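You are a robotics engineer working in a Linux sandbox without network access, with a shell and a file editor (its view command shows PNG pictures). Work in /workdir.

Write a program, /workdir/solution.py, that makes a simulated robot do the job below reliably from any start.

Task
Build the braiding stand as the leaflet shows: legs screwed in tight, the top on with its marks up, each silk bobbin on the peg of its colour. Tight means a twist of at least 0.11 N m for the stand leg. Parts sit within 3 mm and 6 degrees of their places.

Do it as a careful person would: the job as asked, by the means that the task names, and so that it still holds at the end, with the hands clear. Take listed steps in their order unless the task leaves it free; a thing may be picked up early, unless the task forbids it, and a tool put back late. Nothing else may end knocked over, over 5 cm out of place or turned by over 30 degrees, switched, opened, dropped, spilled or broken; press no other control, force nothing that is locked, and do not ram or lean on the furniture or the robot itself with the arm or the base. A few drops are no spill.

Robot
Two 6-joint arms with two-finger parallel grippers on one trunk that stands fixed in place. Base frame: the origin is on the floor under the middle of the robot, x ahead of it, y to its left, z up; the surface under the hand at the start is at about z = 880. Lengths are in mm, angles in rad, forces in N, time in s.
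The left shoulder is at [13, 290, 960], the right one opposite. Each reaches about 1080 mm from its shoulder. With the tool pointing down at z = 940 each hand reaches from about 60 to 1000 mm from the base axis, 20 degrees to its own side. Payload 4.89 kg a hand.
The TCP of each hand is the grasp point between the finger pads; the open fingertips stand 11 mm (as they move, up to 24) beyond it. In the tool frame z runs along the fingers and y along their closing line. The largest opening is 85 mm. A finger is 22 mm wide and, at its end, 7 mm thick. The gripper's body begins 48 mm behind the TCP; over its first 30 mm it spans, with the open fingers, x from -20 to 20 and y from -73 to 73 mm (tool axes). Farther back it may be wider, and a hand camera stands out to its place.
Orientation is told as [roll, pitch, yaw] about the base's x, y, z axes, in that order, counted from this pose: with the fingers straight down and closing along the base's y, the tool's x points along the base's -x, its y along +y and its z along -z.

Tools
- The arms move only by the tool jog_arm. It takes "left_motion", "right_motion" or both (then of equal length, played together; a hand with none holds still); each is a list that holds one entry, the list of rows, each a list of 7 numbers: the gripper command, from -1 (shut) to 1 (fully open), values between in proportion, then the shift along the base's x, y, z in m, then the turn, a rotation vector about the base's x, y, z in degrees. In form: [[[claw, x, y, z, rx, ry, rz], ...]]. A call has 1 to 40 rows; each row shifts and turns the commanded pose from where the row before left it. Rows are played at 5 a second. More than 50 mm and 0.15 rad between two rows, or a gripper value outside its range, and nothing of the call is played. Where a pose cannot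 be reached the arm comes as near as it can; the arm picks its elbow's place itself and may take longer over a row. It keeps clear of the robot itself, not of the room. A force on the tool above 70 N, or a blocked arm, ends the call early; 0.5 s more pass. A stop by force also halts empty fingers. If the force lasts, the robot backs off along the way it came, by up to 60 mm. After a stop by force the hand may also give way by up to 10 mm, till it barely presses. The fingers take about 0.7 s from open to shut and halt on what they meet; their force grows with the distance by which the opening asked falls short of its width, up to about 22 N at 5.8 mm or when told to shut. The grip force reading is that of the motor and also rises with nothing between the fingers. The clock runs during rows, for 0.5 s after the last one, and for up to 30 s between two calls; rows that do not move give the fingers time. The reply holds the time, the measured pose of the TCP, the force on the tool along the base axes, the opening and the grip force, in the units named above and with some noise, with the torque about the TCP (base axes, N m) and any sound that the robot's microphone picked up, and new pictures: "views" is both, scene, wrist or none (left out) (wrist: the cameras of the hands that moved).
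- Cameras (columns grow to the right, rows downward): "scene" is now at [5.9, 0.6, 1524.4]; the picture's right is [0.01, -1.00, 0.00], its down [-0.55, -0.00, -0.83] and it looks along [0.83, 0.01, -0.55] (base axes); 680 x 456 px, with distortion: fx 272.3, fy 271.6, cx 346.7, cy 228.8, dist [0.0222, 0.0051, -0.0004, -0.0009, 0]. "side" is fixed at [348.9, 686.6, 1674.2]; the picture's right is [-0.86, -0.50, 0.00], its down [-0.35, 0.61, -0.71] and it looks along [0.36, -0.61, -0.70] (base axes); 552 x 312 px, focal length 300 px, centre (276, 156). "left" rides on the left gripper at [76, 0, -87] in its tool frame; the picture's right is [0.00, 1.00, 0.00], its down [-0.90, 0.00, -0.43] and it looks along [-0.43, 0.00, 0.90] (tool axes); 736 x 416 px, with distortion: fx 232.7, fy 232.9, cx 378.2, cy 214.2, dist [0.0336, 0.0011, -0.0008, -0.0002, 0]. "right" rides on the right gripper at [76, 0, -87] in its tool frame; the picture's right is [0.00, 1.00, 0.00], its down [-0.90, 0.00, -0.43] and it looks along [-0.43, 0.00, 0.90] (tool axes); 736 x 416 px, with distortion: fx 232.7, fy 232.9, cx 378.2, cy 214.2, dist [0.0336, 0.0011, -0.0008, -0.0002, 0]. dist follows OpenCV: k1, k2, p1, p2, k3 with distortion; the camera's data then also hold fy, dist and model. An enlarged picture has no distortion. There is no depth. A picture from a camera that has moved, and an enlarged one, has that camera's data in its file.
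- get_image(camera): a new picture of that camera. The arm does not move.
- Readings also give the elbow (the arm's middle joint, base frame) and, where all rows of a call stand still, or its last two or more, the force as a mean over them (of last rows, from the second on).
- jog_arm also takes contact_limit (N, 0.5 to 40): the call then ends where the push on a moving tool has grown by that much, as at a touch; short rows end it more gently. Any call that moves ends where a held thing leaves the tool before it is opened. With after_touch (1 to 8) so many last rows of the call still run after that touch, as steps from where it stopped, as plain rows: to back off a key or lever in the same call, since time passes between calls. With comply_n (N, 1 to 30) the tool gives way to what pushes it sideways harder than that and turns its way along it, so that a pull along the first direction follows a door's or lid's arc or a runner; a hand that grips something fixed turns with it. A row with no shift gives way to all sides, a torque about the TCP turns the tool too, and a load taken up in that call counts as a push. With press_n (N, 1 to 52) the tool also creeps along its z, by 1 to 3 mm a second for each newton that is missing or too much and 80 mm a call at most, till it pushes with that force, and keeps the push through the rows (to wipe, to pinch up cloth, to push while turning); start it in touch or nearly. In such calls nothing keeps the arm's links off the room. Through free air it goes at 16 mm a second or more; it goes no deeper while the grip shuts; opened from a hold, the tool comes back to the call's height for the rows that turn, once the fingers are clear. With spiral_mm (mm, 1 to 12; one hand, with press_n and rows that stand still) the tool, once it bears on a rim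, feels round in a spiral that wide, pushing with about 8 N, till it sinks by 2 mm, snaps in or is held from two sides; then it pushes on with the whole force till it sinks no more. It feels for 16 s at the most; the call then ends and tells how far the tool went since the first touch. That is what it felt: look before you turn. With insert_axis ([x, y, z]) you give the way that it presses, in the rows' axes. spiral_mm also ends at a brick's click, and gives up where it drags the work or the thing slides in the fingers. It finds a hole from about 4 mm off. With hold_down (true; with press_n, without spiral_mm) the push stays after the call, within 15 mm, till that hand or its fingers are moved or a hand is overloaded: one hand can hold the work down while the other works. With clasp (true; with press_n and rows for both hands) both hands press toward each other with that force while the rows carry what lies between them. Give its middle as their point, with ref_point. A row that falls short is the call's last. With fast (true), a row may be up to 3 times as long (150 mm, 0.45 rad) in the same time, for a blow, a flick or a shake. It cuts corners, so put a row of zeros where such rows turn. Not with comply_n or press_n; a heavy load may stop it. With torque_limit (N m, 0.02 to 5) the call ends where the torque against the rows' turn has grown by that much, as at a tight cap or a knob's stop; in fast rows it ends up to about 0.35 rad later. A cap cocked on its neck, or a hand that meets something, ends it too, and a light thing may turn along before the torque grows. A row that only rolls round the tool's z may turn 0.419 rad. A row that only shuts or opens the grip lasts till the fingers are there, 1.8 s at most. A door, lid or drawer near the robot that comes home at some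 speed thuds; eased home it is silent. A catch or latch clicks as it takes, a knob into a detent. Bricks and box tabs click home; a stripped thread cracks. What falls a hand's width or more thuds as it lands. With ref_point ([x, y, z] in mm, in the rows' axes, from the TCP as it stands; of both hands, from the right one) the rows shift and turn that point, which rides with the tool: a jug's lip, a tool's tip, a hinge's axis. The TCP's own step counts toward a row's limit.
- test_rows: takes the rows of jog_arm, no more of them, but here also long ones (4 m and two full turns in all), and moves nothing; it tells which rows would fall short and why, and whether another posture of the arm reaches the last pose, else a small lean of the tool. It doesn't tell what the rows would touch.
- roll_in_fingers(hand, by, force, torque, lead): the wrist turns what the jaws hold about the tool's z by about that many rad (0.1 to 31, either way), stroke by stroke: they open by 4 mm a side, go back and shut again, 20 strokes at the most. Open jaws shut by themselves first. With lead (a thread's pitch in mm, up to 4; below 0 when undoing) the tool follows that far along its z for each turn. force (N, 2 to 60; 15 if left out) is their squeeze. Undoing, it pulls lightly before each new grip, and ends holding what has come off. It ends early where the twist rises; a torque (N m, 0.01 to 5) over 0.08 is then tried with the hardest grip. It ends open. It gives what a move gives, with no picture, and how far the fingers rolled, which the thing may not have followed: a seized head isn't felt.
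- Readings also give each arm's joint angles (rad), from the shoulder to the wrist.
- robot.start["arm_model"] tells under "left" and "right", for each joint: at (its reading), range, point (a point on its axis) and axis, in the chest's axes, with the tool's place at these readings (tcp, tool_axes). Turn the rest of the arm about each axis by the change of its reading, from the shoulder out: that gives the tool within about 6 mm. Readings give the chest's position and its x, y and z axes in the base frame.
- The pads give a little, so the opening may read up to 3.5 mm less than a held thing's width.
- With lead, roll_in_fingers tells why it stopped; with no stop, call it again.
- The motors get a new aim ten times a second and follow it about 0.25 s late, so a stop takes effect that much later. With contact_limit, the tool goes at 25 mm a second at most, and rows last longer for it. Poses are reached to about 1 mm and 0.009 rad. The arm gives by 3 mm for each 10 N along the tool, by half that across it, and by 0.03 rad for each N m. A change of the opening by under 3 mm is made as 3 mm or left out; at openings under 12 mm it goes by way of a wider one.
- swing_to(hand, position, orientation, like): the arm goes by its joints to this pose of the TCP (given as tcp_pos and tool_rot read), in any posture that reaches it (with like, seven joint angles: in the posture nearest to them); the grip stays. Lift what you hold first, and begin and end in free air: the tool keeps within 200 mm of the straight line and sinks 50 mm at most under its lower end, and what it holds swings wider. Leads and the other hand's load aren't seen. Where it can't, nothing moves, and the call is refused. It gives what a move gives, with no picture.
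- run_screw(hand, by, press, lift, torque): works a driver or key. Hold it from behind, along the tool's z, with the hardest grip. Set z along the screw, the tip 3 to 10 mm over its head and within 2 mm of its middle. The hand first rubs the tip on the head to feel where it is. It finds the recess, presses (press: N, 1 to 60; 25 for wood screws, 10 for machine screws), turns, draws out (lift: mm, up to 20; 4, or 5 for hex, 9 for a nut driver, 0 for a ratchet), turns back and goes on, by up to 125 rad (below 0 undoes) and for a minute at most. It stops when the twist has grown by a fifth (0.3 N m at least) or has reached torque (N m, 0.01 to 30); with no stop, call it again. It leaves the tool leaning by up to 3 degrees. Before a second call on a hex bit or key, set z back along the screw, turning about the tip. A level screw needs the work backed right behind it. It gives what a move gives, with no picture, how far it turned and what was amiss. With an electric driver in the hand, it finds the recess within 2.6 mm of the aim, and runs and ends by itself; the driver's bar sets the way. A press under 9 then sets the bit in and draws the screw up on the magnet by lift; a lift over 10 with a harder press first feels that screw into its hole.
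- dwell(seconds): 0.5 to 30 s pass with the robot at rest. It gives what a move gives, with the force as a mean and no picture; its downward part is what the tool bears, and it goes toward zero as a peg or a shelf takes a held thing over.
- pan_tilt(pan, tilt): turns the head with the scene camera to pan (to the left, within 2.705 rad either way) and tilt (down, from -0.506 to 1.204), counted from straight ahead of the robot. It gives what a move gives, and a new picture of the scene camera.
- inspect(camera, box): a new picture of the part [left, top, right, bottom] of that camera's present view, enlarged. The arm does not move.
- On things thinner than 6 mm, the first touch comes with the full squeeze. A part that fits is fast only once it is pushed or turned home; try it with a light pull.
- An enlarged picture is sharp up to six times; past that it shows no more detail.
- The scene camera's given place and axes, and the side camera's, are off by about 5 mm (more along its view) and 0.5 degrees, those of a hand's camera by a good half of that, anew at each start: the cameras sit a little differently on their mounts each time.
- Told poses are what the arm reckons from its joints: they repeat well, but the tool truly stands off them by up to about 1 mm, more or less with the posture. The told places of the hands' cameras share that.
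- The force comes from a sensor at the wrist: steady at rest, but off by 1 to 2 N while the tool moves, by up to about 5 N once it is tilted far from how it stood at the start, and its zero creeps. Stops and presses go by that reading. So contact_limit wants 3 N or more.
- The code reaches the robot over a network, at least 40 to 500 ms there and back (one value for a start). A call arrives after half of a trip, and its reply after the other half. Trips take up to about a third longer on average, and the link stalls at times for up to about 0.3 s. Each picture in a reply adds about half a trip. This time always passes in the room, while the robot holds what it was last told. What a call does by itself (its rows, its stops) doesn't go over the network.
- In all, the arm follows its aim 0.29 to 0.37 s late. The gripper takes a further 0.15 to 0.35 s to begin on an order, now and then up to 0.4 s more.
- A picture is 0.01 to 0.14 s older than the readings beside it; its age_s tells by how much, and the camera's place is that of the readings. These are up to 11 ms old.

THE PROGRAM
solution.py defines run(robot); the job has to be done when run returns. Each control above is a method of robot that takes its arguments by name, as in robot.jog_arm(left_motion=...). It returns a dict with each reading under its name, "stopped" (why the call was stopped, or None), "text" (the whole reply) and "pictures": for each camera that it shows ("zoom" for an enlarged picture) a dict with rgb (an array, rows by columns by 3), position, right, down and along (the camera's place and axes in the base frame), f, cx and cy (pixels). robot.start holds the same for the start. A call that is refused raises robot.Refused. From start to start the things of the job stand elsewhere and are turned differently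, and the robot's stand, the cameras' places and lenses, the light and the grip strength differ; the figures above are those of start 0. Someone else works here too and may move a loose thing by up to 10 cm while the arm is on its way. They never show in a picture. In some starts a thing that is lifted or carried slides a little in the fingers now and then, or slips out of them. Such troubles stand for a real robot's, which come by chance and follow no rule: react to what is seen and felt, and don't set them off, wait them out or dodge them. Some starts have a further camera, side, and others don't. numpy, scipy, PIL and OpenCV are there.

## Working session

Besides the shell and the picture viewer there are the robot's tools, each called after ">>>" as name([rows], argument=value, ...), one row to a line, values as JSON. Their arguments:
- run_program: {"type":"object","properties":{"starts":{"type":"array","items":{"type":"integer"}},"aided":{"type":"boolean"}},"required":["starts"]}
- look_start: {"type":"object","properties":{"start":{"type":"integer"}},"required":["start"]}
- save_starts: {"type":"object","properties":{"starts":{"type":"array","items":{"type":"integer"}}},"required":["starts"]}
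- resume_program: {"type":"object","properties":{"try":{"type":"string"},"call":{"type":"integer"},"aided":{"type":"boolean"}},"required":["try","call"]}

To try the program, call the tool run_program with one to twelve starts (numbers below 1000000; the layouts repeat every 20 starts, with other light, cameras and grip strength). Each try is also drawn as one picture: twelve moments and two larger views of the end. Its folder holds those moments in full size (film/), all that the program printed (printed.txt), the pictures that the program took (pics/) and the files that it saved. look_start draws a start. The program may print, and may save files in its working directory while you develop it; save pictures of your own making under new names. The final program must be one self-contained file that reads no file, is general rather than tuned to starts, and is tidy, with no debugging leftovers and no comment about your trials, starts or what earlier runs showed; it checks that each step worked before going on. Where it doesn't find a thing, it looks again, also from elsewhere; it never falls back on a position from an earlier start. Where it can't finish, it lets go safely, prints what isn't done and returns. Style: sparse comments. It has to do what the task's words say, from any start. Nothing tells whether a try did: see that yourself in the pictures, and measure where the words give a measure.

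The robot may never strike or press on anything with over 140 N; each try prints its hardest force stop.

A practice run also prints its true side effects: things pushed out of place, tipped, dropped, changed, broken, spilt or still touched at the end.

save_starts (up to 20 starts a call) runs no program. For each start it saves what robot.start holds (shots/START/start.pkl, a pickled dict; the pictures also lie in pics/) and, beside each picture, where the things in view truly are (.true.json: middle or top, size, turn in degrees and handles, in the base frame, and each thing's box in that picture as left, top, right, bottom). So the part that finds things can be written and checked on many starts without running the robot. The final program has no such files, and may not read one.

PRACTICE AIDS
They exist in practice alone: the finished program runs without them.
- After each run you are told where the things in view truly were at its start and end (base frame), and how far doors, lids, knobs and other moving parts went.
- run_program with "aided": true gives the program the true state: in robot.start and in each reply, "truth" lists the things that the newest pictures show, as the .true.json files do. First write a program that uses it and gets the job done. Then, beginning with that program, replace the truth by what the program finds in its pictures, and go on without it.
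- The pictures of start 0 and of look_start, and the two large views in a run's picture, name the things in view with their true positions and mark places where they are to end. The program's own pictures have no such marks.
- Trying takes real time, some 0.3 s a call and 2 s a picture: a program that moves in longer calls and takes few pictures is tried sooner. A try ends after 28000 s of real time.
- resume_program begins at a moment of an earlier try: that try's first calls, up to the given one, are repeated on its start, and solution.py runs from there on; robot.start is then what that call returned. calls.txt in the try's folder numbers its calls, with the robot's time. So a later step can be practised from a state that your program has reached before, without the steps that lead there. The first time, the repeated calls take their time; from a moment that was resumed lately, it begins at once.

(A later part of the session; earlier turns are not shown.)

```bash
cd /workdir; ls; wc -l src/*.py; cat build.sh mkdev.sh brief.sh
```

```text
__pycache__
brief.sh
build.sh
cases
cols.pkl
cs.py
data.py
dev.py
devtail.py
e1.py
e10.py
e11.py
e2.py
e3.py
e4.py
e5.py
e6.py
e7.py
e8.py
e9.py
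ed.py
lib0.py
main.py
mkdev.sh
mont.py
mounts.pkl
mounts2.pkl
pics
replay.py
runs
shots
show.sh
sim.py
sim2.py
sim3.py
solution.py
src
src_010
src_011
start0
t1.py
t10.py
t11.py
t12.py
t13.py
t14.py
t15.py
t16.py
t17.py
t18.py
t19.py
t2.py
t3.py
t4.py
t5.py
t6.py
t7.py
t8.py
t9.py
t_core.py
tm.py
v
   90 src/a_geo.py
  311 src/b_parts.py
  258 src/c_vision.py
  172 src/d_arm.py
   87 src/e_hand.py
  328 src/f_bench.py
  384 src/g_job.py
 1630 total
cat src/[a-z]_*.py > main.py
sh build.sh; cat main.py devtail.py > solution.py
# brief.sh run from to : log without jogs and weak locates
awk -v a=${2:-0} -v b=${3:-9999} '$1>=a && $1<=b' runs/$1/out.txt | grep -v ' jog ' | awk '/locate/{ if (n==$1) {if ($0 ~ / 0\.[0-9][0-9] moved/) {match($0,/ 0\.[0-9][0-9] moved/); s=substr($0,RSTART+1,4)+0; if (s>bs) {bs=s; bl=$0}}; next} ; if (bl!="") print bl; n=$1; match($0,/ 0\.[0-9][0-9] moved/); bs=substr($0,RSTART+1,4)+0; bl=$0; next} {if (bl!="") print bl; bl=""; n=-1; print} END{if (bl!="") print bl}' | sed 's/  */ /g' | cut -c1-${W:-150}
```

```bash
cd /workdir; cat src/g_job.py
```

```text
# ---------------------------------------------------------------- the job

def seats_at(point, n=24):
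    return [level(point, yaw) for yaw in circle(n)]


def squared(pose):
    """A round part's pose turned about its axis so that its y is level."""
    across = np.cross(Z, pose.axis)
    if length(across) < 0.3:
        return pose
    return Pose(pose.t, np.transpose([np.cross(unit(across), pose.axis), unit(across), pose.axis]))


def apart(a, b):
    """Roughly how far a hand's parts lie apart in two poses."""
    return length(a.t - b.t) + 60 * length(rotvec(a.R @ b.R.T))


class Job(Bench):

    # choosing

    def place_costs(self, hand, part, t, R, spheres, goals):
        """For tool poses in the part's frame and for each goal: the cost of setting down, and the wrist's twist."""
        t = np.concatenate([goal(t) for goal in goals])
        R = np.concatenate([goal.R @ R for goal in goals])
        _, first, back = np.unique(np.round(np.c_[t * 3, R.reshape(-1, 9) * 200] + 0.123), axis=0,
                                   return_index=True, return_inverse=True)
        cost = hand.arm.strain(t[first], R[first], spheres, self.obstacles(part), self.clutter(), Z * part.hover)
        twist = hand.arm.solve(t[first], R[first])[1]
        if isinstance(part, Leg):
            cost += 3 * np.clip(-0.3 - twist, 0, None)
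        return (values[back.ravel()].reshape(len(goals), -1) for values in (cost, twist))

    def best_grasp(self, part, goals, kinds=None, source=None):
        """The hand, grasps and tool pose that best take the part to one of the goals; None if there are none."""
        source = source or part.pose
        source += Z * np.clip(self.floor(source(part.middle)) - part.bottom(source), 0, 2)
        source = source if part is self.top else squared(source)
        up, best, least = part.way_up(source), None, np.inf
        for hand in self.hands:
            for grasps in kinds or part.grasps:
                spheres = np.r_[hand_balls(grasps.opening), hand_balls(grasps.width)]
                t, R = source(grasps.t), source.R @ grasps.R
                twist = hand.arm.solve(t, R)[1]
                askew = np.abs(R[:, :, 1] @ up)
                cost = np.where(askew < 0.3, grasps.costs + 8 * askew + length(t - hand.aim.t) / 300, np.inf)
                cost += 0.3 * np.abs(twist - hand.arm.twist(hand.aim))
                fit = np.flatnonzero(cost < least)
                cost[fit] += hand.arm.strain(t[fit], R[fit], spheres, self.obstacles(part), self.clutter(), up * part.rise)
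                fit = np.flatnonzero(cost < least)
                if len(fit):
                    more, twists = self.place_costs(hand, part, grasps.t[fit], grasps.R[fit], spheres, goals)
                    total = cost[fit] + (more + 0.3 * np.abs(twists - twist[fit])).min(0)
                    if total.min() < least:
                        k, least = fit[total.argmin()], total.min()
                        best = hand, grasps, Pose(t[k], R[k])
        return best

    def best_seat(self, hand, host, seats):
        tool = hand.grip.inv()
        spheres = np.r_[hand_balls(hand.width), hand_balls(hand.width + 12)]
        cost, twist = self.place_costs(hand, hand.load, tool.t[None], tool.R[None], spheres,
                                       [host.pose @ seat for seat in seats])
        total = (cost + np.abs(twist - hand.arm.twist(hand.aim)))[:, 0]
        return seats[total.argmin()] if np.isfinite(total.min()) else None

    def possible(self, part, host, seats):
        hand = self.holder(part)
        return self.best_seat(hand, host, seats) if hand else self.best_grasp(part, [host.pose @ s for s in seats])

    def lay_bys(self, part):
        """Free places where the part can be set down to be taken anew, each with its seats; the best first."""
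        upright = part is self.top or isinstance(part, Bobbin) and abs(part.pose.axis[2]) > 0.7
        rests, hand = [part.rests[0 if upright else 1]], self.holder(part)
        if hand:
            fingertips = (placed(hand_balls(hand.width), hand.pose) @ [0, 0, 1, -1]).min()
            rests.append((part.pose.R, part.centre[2] - min(part.bottom(part.pose), fingertips - 2)))
        groups = [(self.board, [Pose([x, y, height] - R @ part.middle, R) for x in range(-90, 100, 45)
                                for y in range(-260, 360, 45)], True) for R, height in rests]
        if isinstance(part, Leg):
            groups = [(self.base, [Pose(hole + Z * Leg.loose_height) for hole in Base.holes], False),
                      (self.board, [Pose(slot) for slot in Board.slots], False)] + groups
        loose = [solid for other in self.loose if other.pose and other is not part for solid in other.obstacles()]
        fixed = self.base.obstacles() + self.board.obstacles()[1:] + self.leaflet.obstacles()
        for host, places, on_board in groups:
            for place in sorted(places, key=lambda place: length(host.pose(place.t) - part.pose.t)):
                centre = place(part.middle)
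                seats = [level(centre, yaw) @ Pose(-centre) @ place @ end for end in part.ends for yaw in circle(24)]
                spheres = np.array([placed(part.balls, host.pose @ seat) for seat in seats])
                free = gaps(spheres, loose + fixed * on_board).min(1, initial=50) > 25
                if free.any() and length(host.pose(centre) - part.centre) > 20:
                    yield host, [seat for seat, usable in zip(seats, free) if usable]

    # handling

    def pick(self, part, goals, kinds=None):
        for _ in range(6):
            choice = self.best_grasp(part, goals, kinds)
            if not choice:
                raise Trouble(f'no hand can take the {part.name} where it is')
            hand, grasps, tool = choice
            before = part.pose
            self.move(hand, tool + part.way_up(before) * part.rise, grasps.opening)
            self.sight(hand, part)
            change, up = swing(before.axis, part.pose.axis), part.way_up(part.pose)
            tool = Pose(part.centre + change @ (tool.t - before(part.middle)), change @ tool.R)
            turned = abs(wrap(part.pose.yaw - before.yaw, np.pi / 2)) if part is self.top else 0
            if apart(tool + up * part.rise, hand.aim) < 9 and turned < 0.1:
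                break
        else:
            raise Trouble(f'the {part.name} does not stay where it is seen')
        if hand.lower(tool, 6, up=up) > 4:
            hand.slide(tool + up * part.rise)
            raise Trouble(f'something is in the way of the fingers at the {part.name}')
        before = part.centre
        view = hand.look(part.pose(part.balls[:, :3]), 15)
        if not self.refit(part, [view], spread(2, 2, 0.02, 0.02), enough=0.55) or length(part.centre - before) > 5:
            raise Trouble(f'the {part.name} has moved')
        hand.fingers(0)
        if abs(hand.width + 1 - grasps.width) > 4:
            hand.fingers(grasps.opening)
            raise Trouble(f'the fingers missed the {part.name}')
        part.seat, part.grasp, part.taken_from = None, grasps, part.pose
        hand.hold(part)
        return hand

    def sight_legs(self, hand, tool):
        """Looks at the legs' ends from beside the place where the top is to go, for it hides them there."""
        aside = np.sign(hand.grip.t[1]) * (abs(hand.grip.t[1]) + 90)
        pose = tool @ Pose([-55, aside, 0])
        if hand.arm.solve(pose.t[None], pose.R[None])[0][0] < 10:
            return False
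        self.move(hand, pose)
        tenons = Tenons()
        view = hand.look(self.base.pose(Base.holes + tenons.middle), 22).without(placed(Top.balls, self.top.pose))
        pose, score = locate([view], tenons, self.base.pose, spread(3, 1, 0, 0.02))
        if score > 0.62:
            self.put(self.base, pose)
        return score > 0.62

    def set_down(self, hand, host, seats):
        """Brings the load into one of the seats of the base or the board, and keeps hold of it."""
        part, misses = hand.load, 0
        for _ in range(8):
            seat = self.best_seat(hand, host, seats)
            if not seat:
                raise Trouble(f'the {part.name} is held so that it cannot be set down')
            above = host.pose @ seat @ hand.grip.inv() + Z * part.hover
            known = part is self.top and host is self.base and self.sight_legs(hand, above)
            self.move(hand, host.pose @ seat @ hand.grip.inv() + Z * part.hover)
            self.sight_load(hand)
            if host is self.base and not known:
                self.sight_base([hand.look(host.pose(seat.t * [1, 1, 0]), 100)])
            elif host is self.board and isinstance(part, Leg):
                self.refit(host, [hand.look(host.pose(seat.t), 100)], spread(3, 0.5, 0, 0.005))
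            tool = host.pose @ seat @ hand.grip.inv()
            if apart(tool + Z * part.hover, hand.aim) > 8:
                continue
            tool += heading(tool.yaw + 2.4 * (misses - 1)) * 0.55 * misses ** 0.5
            if abs(hand.lower(tool, part.force, 3)) < 2.5 or host is self.board:
                return seat
            misses += 1
            hand.slide(tool + Z * part.hover)
        raise Trouble(f'the {part.name} does not go into its place')

    def take(self, part, goals):
        """Picks the part up and lifts it clear; one that slides far at once is put back and taken anew."""
        for attempt in range(3):
            hand = self.pick(part, goals)
            hand.slide(hand.aim + Z * part.hover, 10)
            self.sight_load(hand)
            risen = part.centre[2] - part.taken_from(part.middle)[2]
            if risen > part.hover - 10:
                break
            if attempt == 2 or hand.lower(hand.aim + -Z * risen, part.force) > 2.5:
                hand.slide(hand.aim + Z * (part.hover + part.taken_from(part.middle)[2] - part.centre[2]), 10)
                break
            self.let_go(hand, part)
        return hand

    def carry(self, part, host, seats):
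        hand = self.holder(part) or self.take(part, [host.pose @ seat for seat in seats])
        return hand, self.set_down(hand, host, seats)

    def let_go(self, hand, part):
        hand.load = None
        hand.fingers(part.grasp.opening)
        hand.slide(hand.aim + Z * part.rise, 20)

    def by_way_of(self, part, seats):
        """A place to set the part down, if possible so that a new grasp takes it to one of the base's seats."""
        goals, places = [self.base.pose @ seat for seat in seats], []
        for host, interim in self.lay_bys(part):
            if self.possible(part, host, interim):
                places.append((host, interim))
                useful = [seat for seat in interim if self.best_grasp(part, goals, None, host.pose @ seat)]
                if useful and self.possible(part, host, useful):
                    return host, useful
                if len(places) == 8:
                    break
        return places[0] if places else None

    def bring(self, part, seats):
        """Carries the part to one of the base's seats, by way of a new grasp where one won't do."""
        if not self.possible(part, self.base, seats):
            place = self.by_way_of(part, seats)
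            if not place:
                raise Trouble(f'no hand can bring the {part.name} to its place')
            self.let_go(self.carry(part, *place)[0], part)
        return self.carry(part, self.base, seats)

    # the legs

    def stroke(self, hand, leg, hole, angle, step):
        """Turns the gripped leg clockwise under a light push; True if the twist stopped it."""
        centre, angles = self.base.pose(hole), [0.0]
        while angles[-1] < angle - 0.01:
            slow = leg.screwed + angles[-1] + step > Leg.travel - 2
            angles.append(min(angle, angles[-1] + (0.11 if slow else step)))
        start, before = Pose(-centre) @ hand.aim, hand.arm.twist(hand.pose)
        stopped = hand.play([level(centre - Z * (1.5 + a * Leg.lead), -a) @ start for a in angles[:40]],
                            torque_limit=0.17)
        leg.screwed += before - hand.arm.twist(hand.pose)
        leg.seat = Pose(hole + Z * max(0, Leg.loose_height - leg.screwed * Leg.lead))
        leg.pose = self.base.pose @ leg.seat
        return bool(stopped)

    def screw(self, hand, leg, hole):
        """Turns the leg in, stroke by stroke; True once it is tight."""
        hand.load, stops = None, 0
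        self.stroke(hand, leg, hole, min(hand.arm.twist(hand.aim) + TWIST, 3), 0.14)
        for _ in range(12):
            hand.fingers(33)
            idle = hand.torque[2]
            twist = hand.arm.twist(hand.aim)
            back = max(0, min(2 * TWIST, max(Leg.travel + 2.5 - leg.screwed, 3)) - TWIST - twist)
            upright = Pose(leg.pose(Leg.in_line[0].t[0]), swing(hand.aim.axis, -Z) @ hand.aim.R)
            rows = int(abs(back) / 0.41) + 1
            hand.play(hand.line(hand.aim, upright, 10)
                      + [Pose(upright.t, turn(Z * back * k / rows) @ upright.R) for k in range(1, rows + 1)])
            hand.fingers(0)
            if abs(hand.width - 23.5) > 4:
                leg.lose()
                raise Trouble('the leg has left the fingers')
            stops = stops + 1 if self.stroke(hand, leg, hole, hand.arm.twist(hand.aim) + TWIST, 0.41) else 0
            if stops > 1 or abs(hand.torque[2] - idle) > 0.145:
                return True
            if leg.screwed > Leg.travel + 8:
                break
        return False

    def fit_leg(self, hole):
        seats = seats_at(hole + Z * Leg.loose_height)
        spot = self.base.pose(hole)
        spare = [leg for leg in self.legs if not leg.done]
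        if not any(leg.pose for leg in spare):
            self.find(spare[0])
        leg = min((leg for leg in spare if leg.pose),
                  key=lambda leg: (not self.holder(leg), length(leg.pose.t - spot) > 10 or leg.pose.tilt > 0.2,
                                   leg.attempts // 3, leg.pose.tilt < 0.2, length(leg.pose.t - spot)))
        leg.attempts += 1
        hand = None
        if self.holder(leg) or length(leg.pose.t - spot) > 10 or leg.pose.tilt > 0.2:
            hand, seat = self.bring(leg, seats)
            leg.screwed = 0.0
            if hand.grip.axis[2] > -0.99:
                self.let_go(hand, leg)
                hand = None
        hand = hand or self.pick(leg, [self.base.pose @ seat for seat in seats], Leg.in_line)
        tight = self.screw(hand, leg, hole)
        self.let_go(hand, leg)
        views = [hand.look(leg.pose(leg.balls[:, :3]), 25), hand.look(spot, 100)]
        self.sight_base(views[1:])
        leg.seat = None
        if not self.refit(leg, views, spread(2, 3, 0.01), spread(6, 6, 0.1, 0.1)):
            leg.lose()
            raise Trouble('the leg is not seen in its hole')
        if not (tight and self.sits(leg, Pose(hole), 4 if abs(leg.screwed - Leg.travel) < 2 else 2.5)):
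            leg.screwed = np.clip((Leg.loose_height - self.base.pose.local(leg.pose.t)[2]) / Leg.lead, 0, Leg.travel)
            raise Trouble('the leg is not screwed down')
        self.fix(leg, Pose(hole))

    # the top and the bobbins

    def sits(self, part, seat, tolerance=2.5):
        pose = self.base.pose @ seat
        return length(part.centre - pose(part.middle)) < tolerance and abs(part.pose.axis @ pose.axis) > 0.997

    def fix(self, part, seat):
        part.seat, part.pose, part.done = seat, self.base.pose @ seat, True

    def fit(self, part, seats):
        if not part.pose:
            self.find(part)
        if self.holder(part) or not self.sits(part, seats[0], 6):
            hand, seat = self.bring(part, seats)
            self.let_go(hand, part)
            self.sight(hand, part)
            if not self.sits(part, seat):
                raise Trouble(f'the {part.name} does not sit in its place')
        self.fix(part, min(seats, key=lambda seat: apart(self.base.pose @ seat, part.pose)))

    def review(self):
        """Checks the top and the bobbins once more, with the hands clear."""
        view = self.tile(self.base.pose.t + Z * 70)
        for part in (self.top, *self.bobbins):
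            if part.done:
                pose, score = locate([self.unblocked(view, part)], part, part.pose, spread(4, 3, 0.01), tries=3)
                if score < 0.55 or length(pose(part.middle) - part.centre) > 8:
                    part.lose()

    # the whole

    def retreat(self):
        """After trouble: an empty hand opens, and a hand that is low goes up."""
        for hand in self.hands:
            if not hand.load and hand.opening < 40:
                hand.fingers(max(44, hand.width + 14))
            if hand.aim.t[2] < 1110:
                hand.slide(hand.aim + Z * 50)

    def put_away(self):
        """Sets down whatever is held and parks the hands."""
        for hand in self.hands:
            part = hand.load
            if part:
                try:
                    self.set_down(hand, *next(place for place in self.lay_bys(part) if self.best_seat(hand, *place)))
                except (Trouble, StopIteration):
                    hand.lower(Pose([*hand.aim.t[:2], self.mat], hand.aim.R), 5)
                self.let_go(hand, part)
        for hand in self.hands:
            self.park(hand)

    def persist(self, step, *arguments, attempts=7):
        """Carries out a step, anew after each trouble; False if it never works."""
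        for attempt in range(attempts):
            try:
                if attempt:
                    self.retreat()
                if self.surveyed and not any(hand.load for hand in self.hands):
                    for part in (self.base, *self.loose):
                        if not part.pose and (part is self.base or not part.sought):
                            self.find(part)
                step(*arguments)
                return True
            except (Trouble, self.robot.Refused) as trouble:
                self.note(trouble)
        return False

    def note(self, trouble):
        print('Trouble:', trouble)

    def build(self):
        self.surveyed = False
        self.surveyed = self.persist(self.survey, attempts=3)
        if not self.surveyed:
            return
        holes = sorted(Base.holes, key=lambda hole: -self.base.pose(hole) @ (X + 2 * Y))
        if not all(self.persist(self.fit_leg, hole) for hole in holes):
            return
        for _ in range(2):
            if not (self.top.done or self.persist(self.fit, self.top, seats_at(Z * 168.0, 4))):
                return
            for bobbin in sorted(self.bobbins, key=lambda bobbin: bobbin.pose.t[0] if bobbin.pose else np.inf):
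                seats = [seat @ end for end in Bobbin.ends for seat in seats_at(Base.pegs[bobbin.colour] + Z * 20)]
                if not (bobbin.done or self.persist(self.fit, bobbin, seats)):
                    self.persist(self.put_away, attempts=2)
            self.persist(self.review, attempts=2)
            if all(part.done for part in self.loose):
                return


def run(robot):
    job = Job(robot)
    job.build()
    job.surveyed = False
    job.persist(job.put_away, attempts=3)
    left = [part.name for part in job.loose if not part.done]
    print('Not in place: ' + ', '.join(left) if left else 'The stand is built.')
```

```bash
cd /workdir; cat src/f_bench.py
```

```text
# ---------------------------------------------------------------- the work place

class Bench:
    """Knows where things are, finds them again and moves the hands among them."""

    def __init__(self, robot):
        self.robot = robot
        self.hands = [Hand(robot, 'left'), Hand(robot, 'right')]
        self.scene = Camera(robot, 'scene')
        self.scene_eye = camera_pose(robot.start['pictures']['scene'])
        self.base, self.board, self.leaflet, self.top = Base(), Board(), Leaflet(), Top()
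        self.legs = [Leg() for _ in Base.holes]
        self.bobbins = [Bobbin(colour) for colour in SILKS]
        self.loose = [*self.legs, self.top, *self.bobbins]

    @property
    def mat(self):
        return self.board.pose.t[2] if self.board.pose else 892.0

    def floor(self, points):
        """The height of what lies under these points."""
        heights = np.full(points.shape[:-1], self.mat - Board.thickness)
        for part, centre, half in ((self.board, 0 * Z, [148, 441]), (self.board, Board.rack, [22, 115]),
                                   (self.base, 0 * Z, [70, 130])):
            if part.pose:
                over = (np.abs(part.pose.local(points) - centre)[..., :2] < half).all(-1)
                heights = np.where(over, part.pose(centre)[2], heights)
        return heights

    def holder(self, part):
        return next((hand for hand in self.hands if hand.load is part), None)

    def obstacles(self, but=None):
        table = Pose([1000, 0, self.mat - Board.thickness - 50]), np.array([700, 1200, 50.0])
        parts = [part for part in self.loose if part.pose and part is not but and not self.holder(part)
                 and not (but and not part.done and but.covers(part.centre))]
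        return [table] + [solid for part in (self.board, self.leaflet, self.base, *parts) if part.pose
                          for solid in part.obstacles()]

    def clutter(self):
        """Beside and behind the board lie things that aren't known."""
        zones = [([0, 760, 0], [500, 300, 90.0]), ([0, -760, 0], [500, 300, 150.0]), ([470, 0, 0], [300, 500, 70.0])]
        return [(self.board.pose @ Pose(centre), np.array(half)) for centre, half in zones] if self.board.pose else []

    # moving

    def move(self, hand, goal, opening=None):
        for other in self.hands:
            if other is not hand and goal is not hand.rest:
                self.park(other)
        if opening is not None:
            hand.opening = opening
        spheres = hand_balls(max(hand.width, hand.opening))
        if hand.load:
            spheres = np.r_[spheres, placed(hand.load.balls, hand.grip)]
        if length(goal.t - hand.aim.t) < 0.5 and length(rotvec(goal.R @ hand.aim.R.T)) < 0.005:
            poses = [goal]
        else:
            poses = hand.arm.route(hand.aim, goal, spheres, self.obstacles() + self.clutter(), bool(hand.load))
        if not poses:
            raise Trouble(f'no free way for the {hand.name} hand')
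        stopped = hand.play(poses)
        if stopped or length(hand.pose.t - goal.t) > 5:
            raise Trouble(f'the {hand.name} hand fell short: {stopped}')

    def park(self, hand):
        if length(hand.aim.t - hand.rest.t) > 5:
            self.move(hand, hand.rest)

    def camera_poses(self, hand, target, R, distance):
        """Where the tool must be, turned in these ways, for its camera to look at target; and what each costs."""
        t = target - R @ (hand.eye.t + distance * SIGHT)
        spheres = hand_balls(max(hand.width, hand.opening)) + [0, 0, 0, 15]
        return t, hand.arm.strain(t, R, spheres, self.obstacles(), self.clutter(), 0 * Z)

    def point_camera(self, hand, target, R, distance):
        """Brings the hand's camera to look at target, if the hand fits there."""
        t, cost = self.camera_poses(hand, target, R[None], distance)
        if np.isfinite(cost[0]):
            self.move(hand, Pose(t[0], R))
        return np.isfinite(cost[0])

    def vantage(self, part, target, distance, views=()):
        """Brings an empty hand to look at target from another side than these views; gives that hand, if any."""
        R = np.array([(level(0, yaw) @ slant(0, lean)).R for yaw in circle(16) for lean in (-45, -28, -10, 10, 25)])
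        rays = R @ SIGHT
        beams = carried(balls(np.outer(np.linspace(45, distance, 12), -SIGHT), 25), np.tile(target, (len(R), 1)), R)
        drawback = 6 * (1 + rays[:, 2]) - gaps(beams, self.obstacles(part), 0).sum(1) / 10
        for view in views:
            drawback += 30 * np.clip(0.65 - length(rays - unit(target - view.eye.t)), 0, 1)
        choices = []
        for hand in self.hands:
            t, cost = self.camera_poses(hand, target, R, distance)
            cost += drawback + length(t - hand.aim.t) / 250 + 0.6 * np.abs(hand.arm.solve(t, R)[1] - hand.arm.twist(hand.aim))
            if np.isfinite(cost.min()) and not hand.load:
                choices.append((cost.min(), hand, Pose(t[cost.argmin()], R[cost.argmin()])))
        if not choices:
            return None
        _, hand, pose = min(choices, key=lambda choice: choice[0])
        self.move(hand, pose)
        return hand

    # seeing

    def unblocked(self, view, part, near=True):
        """The view without the other parts that may stand in front of this one."""
        spheres = np.concatenate([placed(other.balls, other.pose) for other in self.loose
                                  if other.pose and other is not part] + [np.zeros((0, 4))])
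        if near and len(part.balls):
            lowest = part.pose(part.balls[:, :3])[:, 2].min() - 5
            within = length(spheres[:, :3] - view.eye.t) < length(part.centre - view.eye.t) + part.radius / 2
            spheres = spheres[within & (spheres[:, 2] > lowest)]
        elif isinstance(part, Leg):
            spheres = np.r_[spheres, placed(Board.balls, self.board.pose)]
        return view.without(spheres + [0, 0, 0, 2.5])

    def refit(self, part, views, *doubts, frame=None, enough=0.6):
        """Corrects the part's pose from these views, with one doubt after another until the fit is sure.
        False if it isn't seen near there."""
        views, best = [self.unblocked(view, part) for view in views], None
        for doubt in doubts:
            pose, score = locate(views, part, part.pose, doubt, frame)
            if score > enough:
                best, enough = pose, score + 0.02
            if score > 0.8:
                break
        if best:
            self.put(part, best)
        return bool(best)

    def put(self, part, pose):
        part.pose, part.sought = pose, False
        hand = self.holder(part)
        if hand:
            hand.hold(part)
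        if part is self.base:
            for other in self.loose:
                if other.seat:
                    other.pose = pose @ other.seat

    def plausible(self, part, pose, view):
        """Whether the part could be there: not behind the leaflet, and not deep in anything that is fixed."""
        if part is self.base or not self.leaflet.pose:
            return True
        fixed = [solid for other in (self.base, *self.legs) if other is self.base or other.done for solid in other.obstacles()]
        return not self.leaflet.hides(view.eye.t, pose(part.middle)) and gaps(placed(part.balls, pose)[None], fixed).min() > -15

    def fits_near(self, view, part, pose):
        """Poses with their scores for a part that shows in this place: flat on what is under it, or lying anyhow."""
        if part is self.base:
            yield locate([view], part, pose, spread(10, 2, 0, 0.15), tries=3)
            return
        for guess in [pose @ turned for turned in part.lookalikes] if pose.tilt > 1 else [pose]:
            if guess.flat:
                yield locate([view], part, guess, spread(6, 2, 0, 0.15 * (guess.tilt > 1)), tries=3)
            for _ in range(2):
                frame = Pose(guess(part.middle), swing(Z, unit(view.eye.t - guess(part.middle))))
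                guess, score = locate([view], part, guess, spread(6, 16, 0.28, 0.28), frame, tries=3)
                sunk = min(self.mat, self.floor(guess(part.middle))) - part.bottom(guess)
                yield guess, score - 0.06 - max(0, sunk - 4) / 100
                if not 0.3 < score < 0.8:
                    break

    def seek(self, part, views):
        """The best pose for a lost part in these views, with its score. A likely pose needs less evidence."""
        fits = [(None, 0)]
        for view in views:
            view = self.unblocked(view, part, near=False)
            if part.taken_from:
                pose, score = locate([view], part, part.taken_from, spread(3, 1, 0.01, 0.02))
                fits.append((pose, score + 0.05))
            for pose in detect(view, part, self.floor, self.mat, lambda pose: self.plausible(part, pose, view)):
                fits += self.fits_near(view, part, pose)
        return max(fits, key=lambda fit: fit[1])

    def spot(self, part, views):
        """Places a lost part if it shows clearly in these views."""
        pose, score = self.seek(part, views)
        if score > 0.68:
            self.put(part, pose)
        return score > 0.68

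    def confirm(self, part, lead, view):
        """Looks from two more sides at what may be the part, and places it if the views agree."""
        part.pose, views = lead, [view]
        try:
            for _ in range(2):
                hand = self.vantage(part, part.centre, 260, views)
                if hand:
                    views.append(hand.look(part.centre, part.radius + 25))
            views, fits = [self.unblocked(view, part) for view in views], []
        finally:
            part.pose = None
        for turned in part.lookalikes if lead.tilt > 1 else [Pose(0)]:
            fits.append(locate(views, part, lead @ turned, spread(12, 14, 0.2, 0.2)))
            fits.append(locate(views, part, fits[-1][0], spread(6, 6, 0.1, 0.1)))
        pose, score = max(fits, key=lambda fit: fit[1])
        if score > 0.62:
            self.put(part, pose)
        return score > 0.62

    def tile(self, point):
        for hand in self.hands:
            self.park(hand)
        return self.scene.close(self.scene_eye, point, 170)

    def turn_head(self, point):
        offset = point - self.scene_eye.t
        reply = self.robot.pan_tilt(pan=float(np.arctan2(offset[1], offset[0])),
                                    tilt=float(np.arctan2(-offset[2], length(offset[:2]))))
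        self.scene_eye = camera_pose(reply['pictures']['scene'])

    def outlooks(self, part):
        """Views of the table from one place after another, those close to where the part was last seen first."""
        for hand in self.hands:
            if length(hand.aim.t - hand.rest.t) > 5:
                yield hand.look()
        spots = [np.array([x, y, self.mat + 20]) for x in (450, 740) for y in (-450, -180, 90, 360, 630)]
        spots = sorted([part.last_seen, *spots], key=lambda spot: length(spot - part.last_seen))
        for spot in spots:
            yield self.tile(spot)
        for spot in spots:
            hand = self.vantage(part, spot, 340)
            if hand:
                yield hand.look()

    def find(self, part):
        """Searches until the part is found. Strong leads are followed at once, weak ones at the end."""
        part.sought, leads = True, []
        for view in self.outlooks(part):
            pose, score = self.seek(part, [view])
            if score > 0.68 and part is self.base or score > 0.78 and pose.tilt < 0.04:
                return self.put(part, pose)
            if score > 0.68 and self.confirm(part, pose, view):
                return
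            if 0.5 < score <= 0.68 and part is not self.base:
                leads.append((score, pose, view))
        if not any(self.confirm(part, *lead[1:]) for lead in sorted(leads, key=lambda lead: -lead[0])[:4]):
            raise Trouble(f'the {part.name} is nowhere to be seen')

    def sight(self, hand, part):
        """Measures a part that is expected before this hand's camera; one that isn't there is searched for."""
        first = spread(5, 2, part.wobble) if part.pose.tilt < 0.08 else spread(3, 1.5, 0.02, 0.04)
        if not self.refit(part, [hand.look(part.pose(part.balls[:, :3]), 25)], first, *[spread(6, 6, 0.1, 0.1)] * 2):
            part.lose()
            self.find(part)

    def sight_base(self, views):
        if not (self.refit(self.base, views, spread(3, 0.7, 0, 0.02), enough=0.58)
                or self.refit(self.base, views, spread(12, 1, 0, 0.12))):
            self.base.lose()
            self.find(self.base)

    def sight_load(self, hand):
        """Measures how the load sits in the fingers now: as before, slid down, or turned as well."""
        part = hand.load
        frame = Pose(hand.pose.t, swing(hand.pose.axis, -Z) @ hand.pose.R)
        doubts = np.array([[1.5, 1, 2, 0.01, 0.02, 1], [1.5, 1, 14, 0.01, 0.02, 1], [5, 1.5, 10, 0.03, 0.15, 5]])
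        doubts[:, 5] *= part.twisting
        if not (self.refit(part, [hand.look(part.pose(part.balls[:, :3]), 22)], *doubts, frame=frame)
                or self.refit(part, [hand.look()], *doubts, *2 * doubts[1:], *2 * doubts[1:], frame=frame, enough=0.52)):
            raise Trouble(f'the {part.name} is not seen in the fingers')

    # the first look

    def calibrate(self, hand):
        """Finds how the hand's camera sits, from the base as seen from three sides."""
        side, views = hand.arm.side, []
        for choices in ([(0, -15, 260), (0, -30, 280)], [(-1.75, 25, 230), (-1.75, 0, 260), (-1.75, -20, 280)],
                        [(0.5, 0, 230), (0.5, -20, 260)]):
            if any(self.point_camera(hand, self.base.pose.t, (level(0, side * yaw) @ slant(0, lean)).R, distance)
                   for yaw, lean, distance in choices):
                views.append(self.unblocked(hand.look(self.base.pose.t, 125), self.base))
        fits = [locate([view], self.base, self.base.pose, spread(8, 5, 0, 0.03), tries=3) for view in views]
        if len(fits) < 2 or min(score for _, score in fits) < 0.5:
            raise Trouble(f'the {hand.name} camera does not see the base')
        guess = Pose(np.mean([pose.t for pose, _ in fits], 0), fits[0][0].R)
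        doubt, frame = spread(8, 5, 0, 0.03), Pose(guess.t)
        change, support = match_edges(views, self.base, guess, doubt, frame, np.zeros(6), (8, 6, 4, 2, 1, 0.6),
                                      hand.camera.mount, spread(4, 4, 0.01, 0.01))
        if support < 0.6:
            hand.camera.mount[:] = 0
            raise Trouble(f'the views of the {hand.name} camera do not agree')
        self.put(self.base, Pose(*nudged(guess, frame, change)))

    def map_out(self, tiles, whole):
        """Places the board and the leaflet, and the parts that show at once."""
        base, board, leaflet = self.base, self.board, self.leaflet
        guess = board.pose or level(base.pose.t + [50, 30, 0])
        guess += Z * (base.pose.t[2] - Base.thickness - guess.t[2])
        board.pose = locate(tiles + whole, board, guess, spread(8 if board.pose else 60, 0.2, 0, 0.06), tries=4)[0]
        leaflet.pose = locate(tiles + whole, leaflet, board.pose @ Pose([164, -150, -Board.thickness]),
                              np.array([3, 70, 0.5, 0, 0, 0.01]), tries=4)[0]
        for leg, slot in zip(self.legs, Board.slots):
            leg.pose = board.pose @ Pose(slot)
        for part in (self.top, *self.bobbins):
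            if not (part.pose and self.refit(part, tiles, spread(6, 3, 0.15 * (part.pose.tilt > 0.1), 0.1))):
                part.lose()
                self.spot(part, tiles)

    def survey(self):
        for hand in self.hands:
            self.park(hand)
        self.turn_head(np.array([650, 80, 900.0]))
        whole = [self.scene.wide()]
        self.base.lose()
        if not self.spot(self.base, whole):
            self.find(self.base)
        tiles = [self.tile(self.base.pose.t + [100, y, 30]) for y in (300, 0, -300)]
        self.refit(self.base, tiles, spread(5, 2, 0, 0.05))
        self.map_out(tiles, whole)
        rough = self.base.pose
        for hand in self.hands:
            self.calibrate(hand)
        offset = self.base.pose.t - rough.t
        if length(offset) > 25:
            raise Trouble('the base has moved')
        self.scene.mount[:3] += offset @ self.scene_eye.R
        for view in tiles + whole:
            view.correct(self.scene.mount)
        match_edges(tiles + whole, self.base, self.base.pose, spread(0.3, 0.3), self.base.pose, np.zeros(6),
                    (4, 2.5, 1.5, 1), self.scene.mount, spread(4, 6, 0.01, 0.01))
        for part in (self.board, self.top, *self.bobbins):
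            if part.pose:
                part.pose += offset
        self.map_out(tiles, whole)
```

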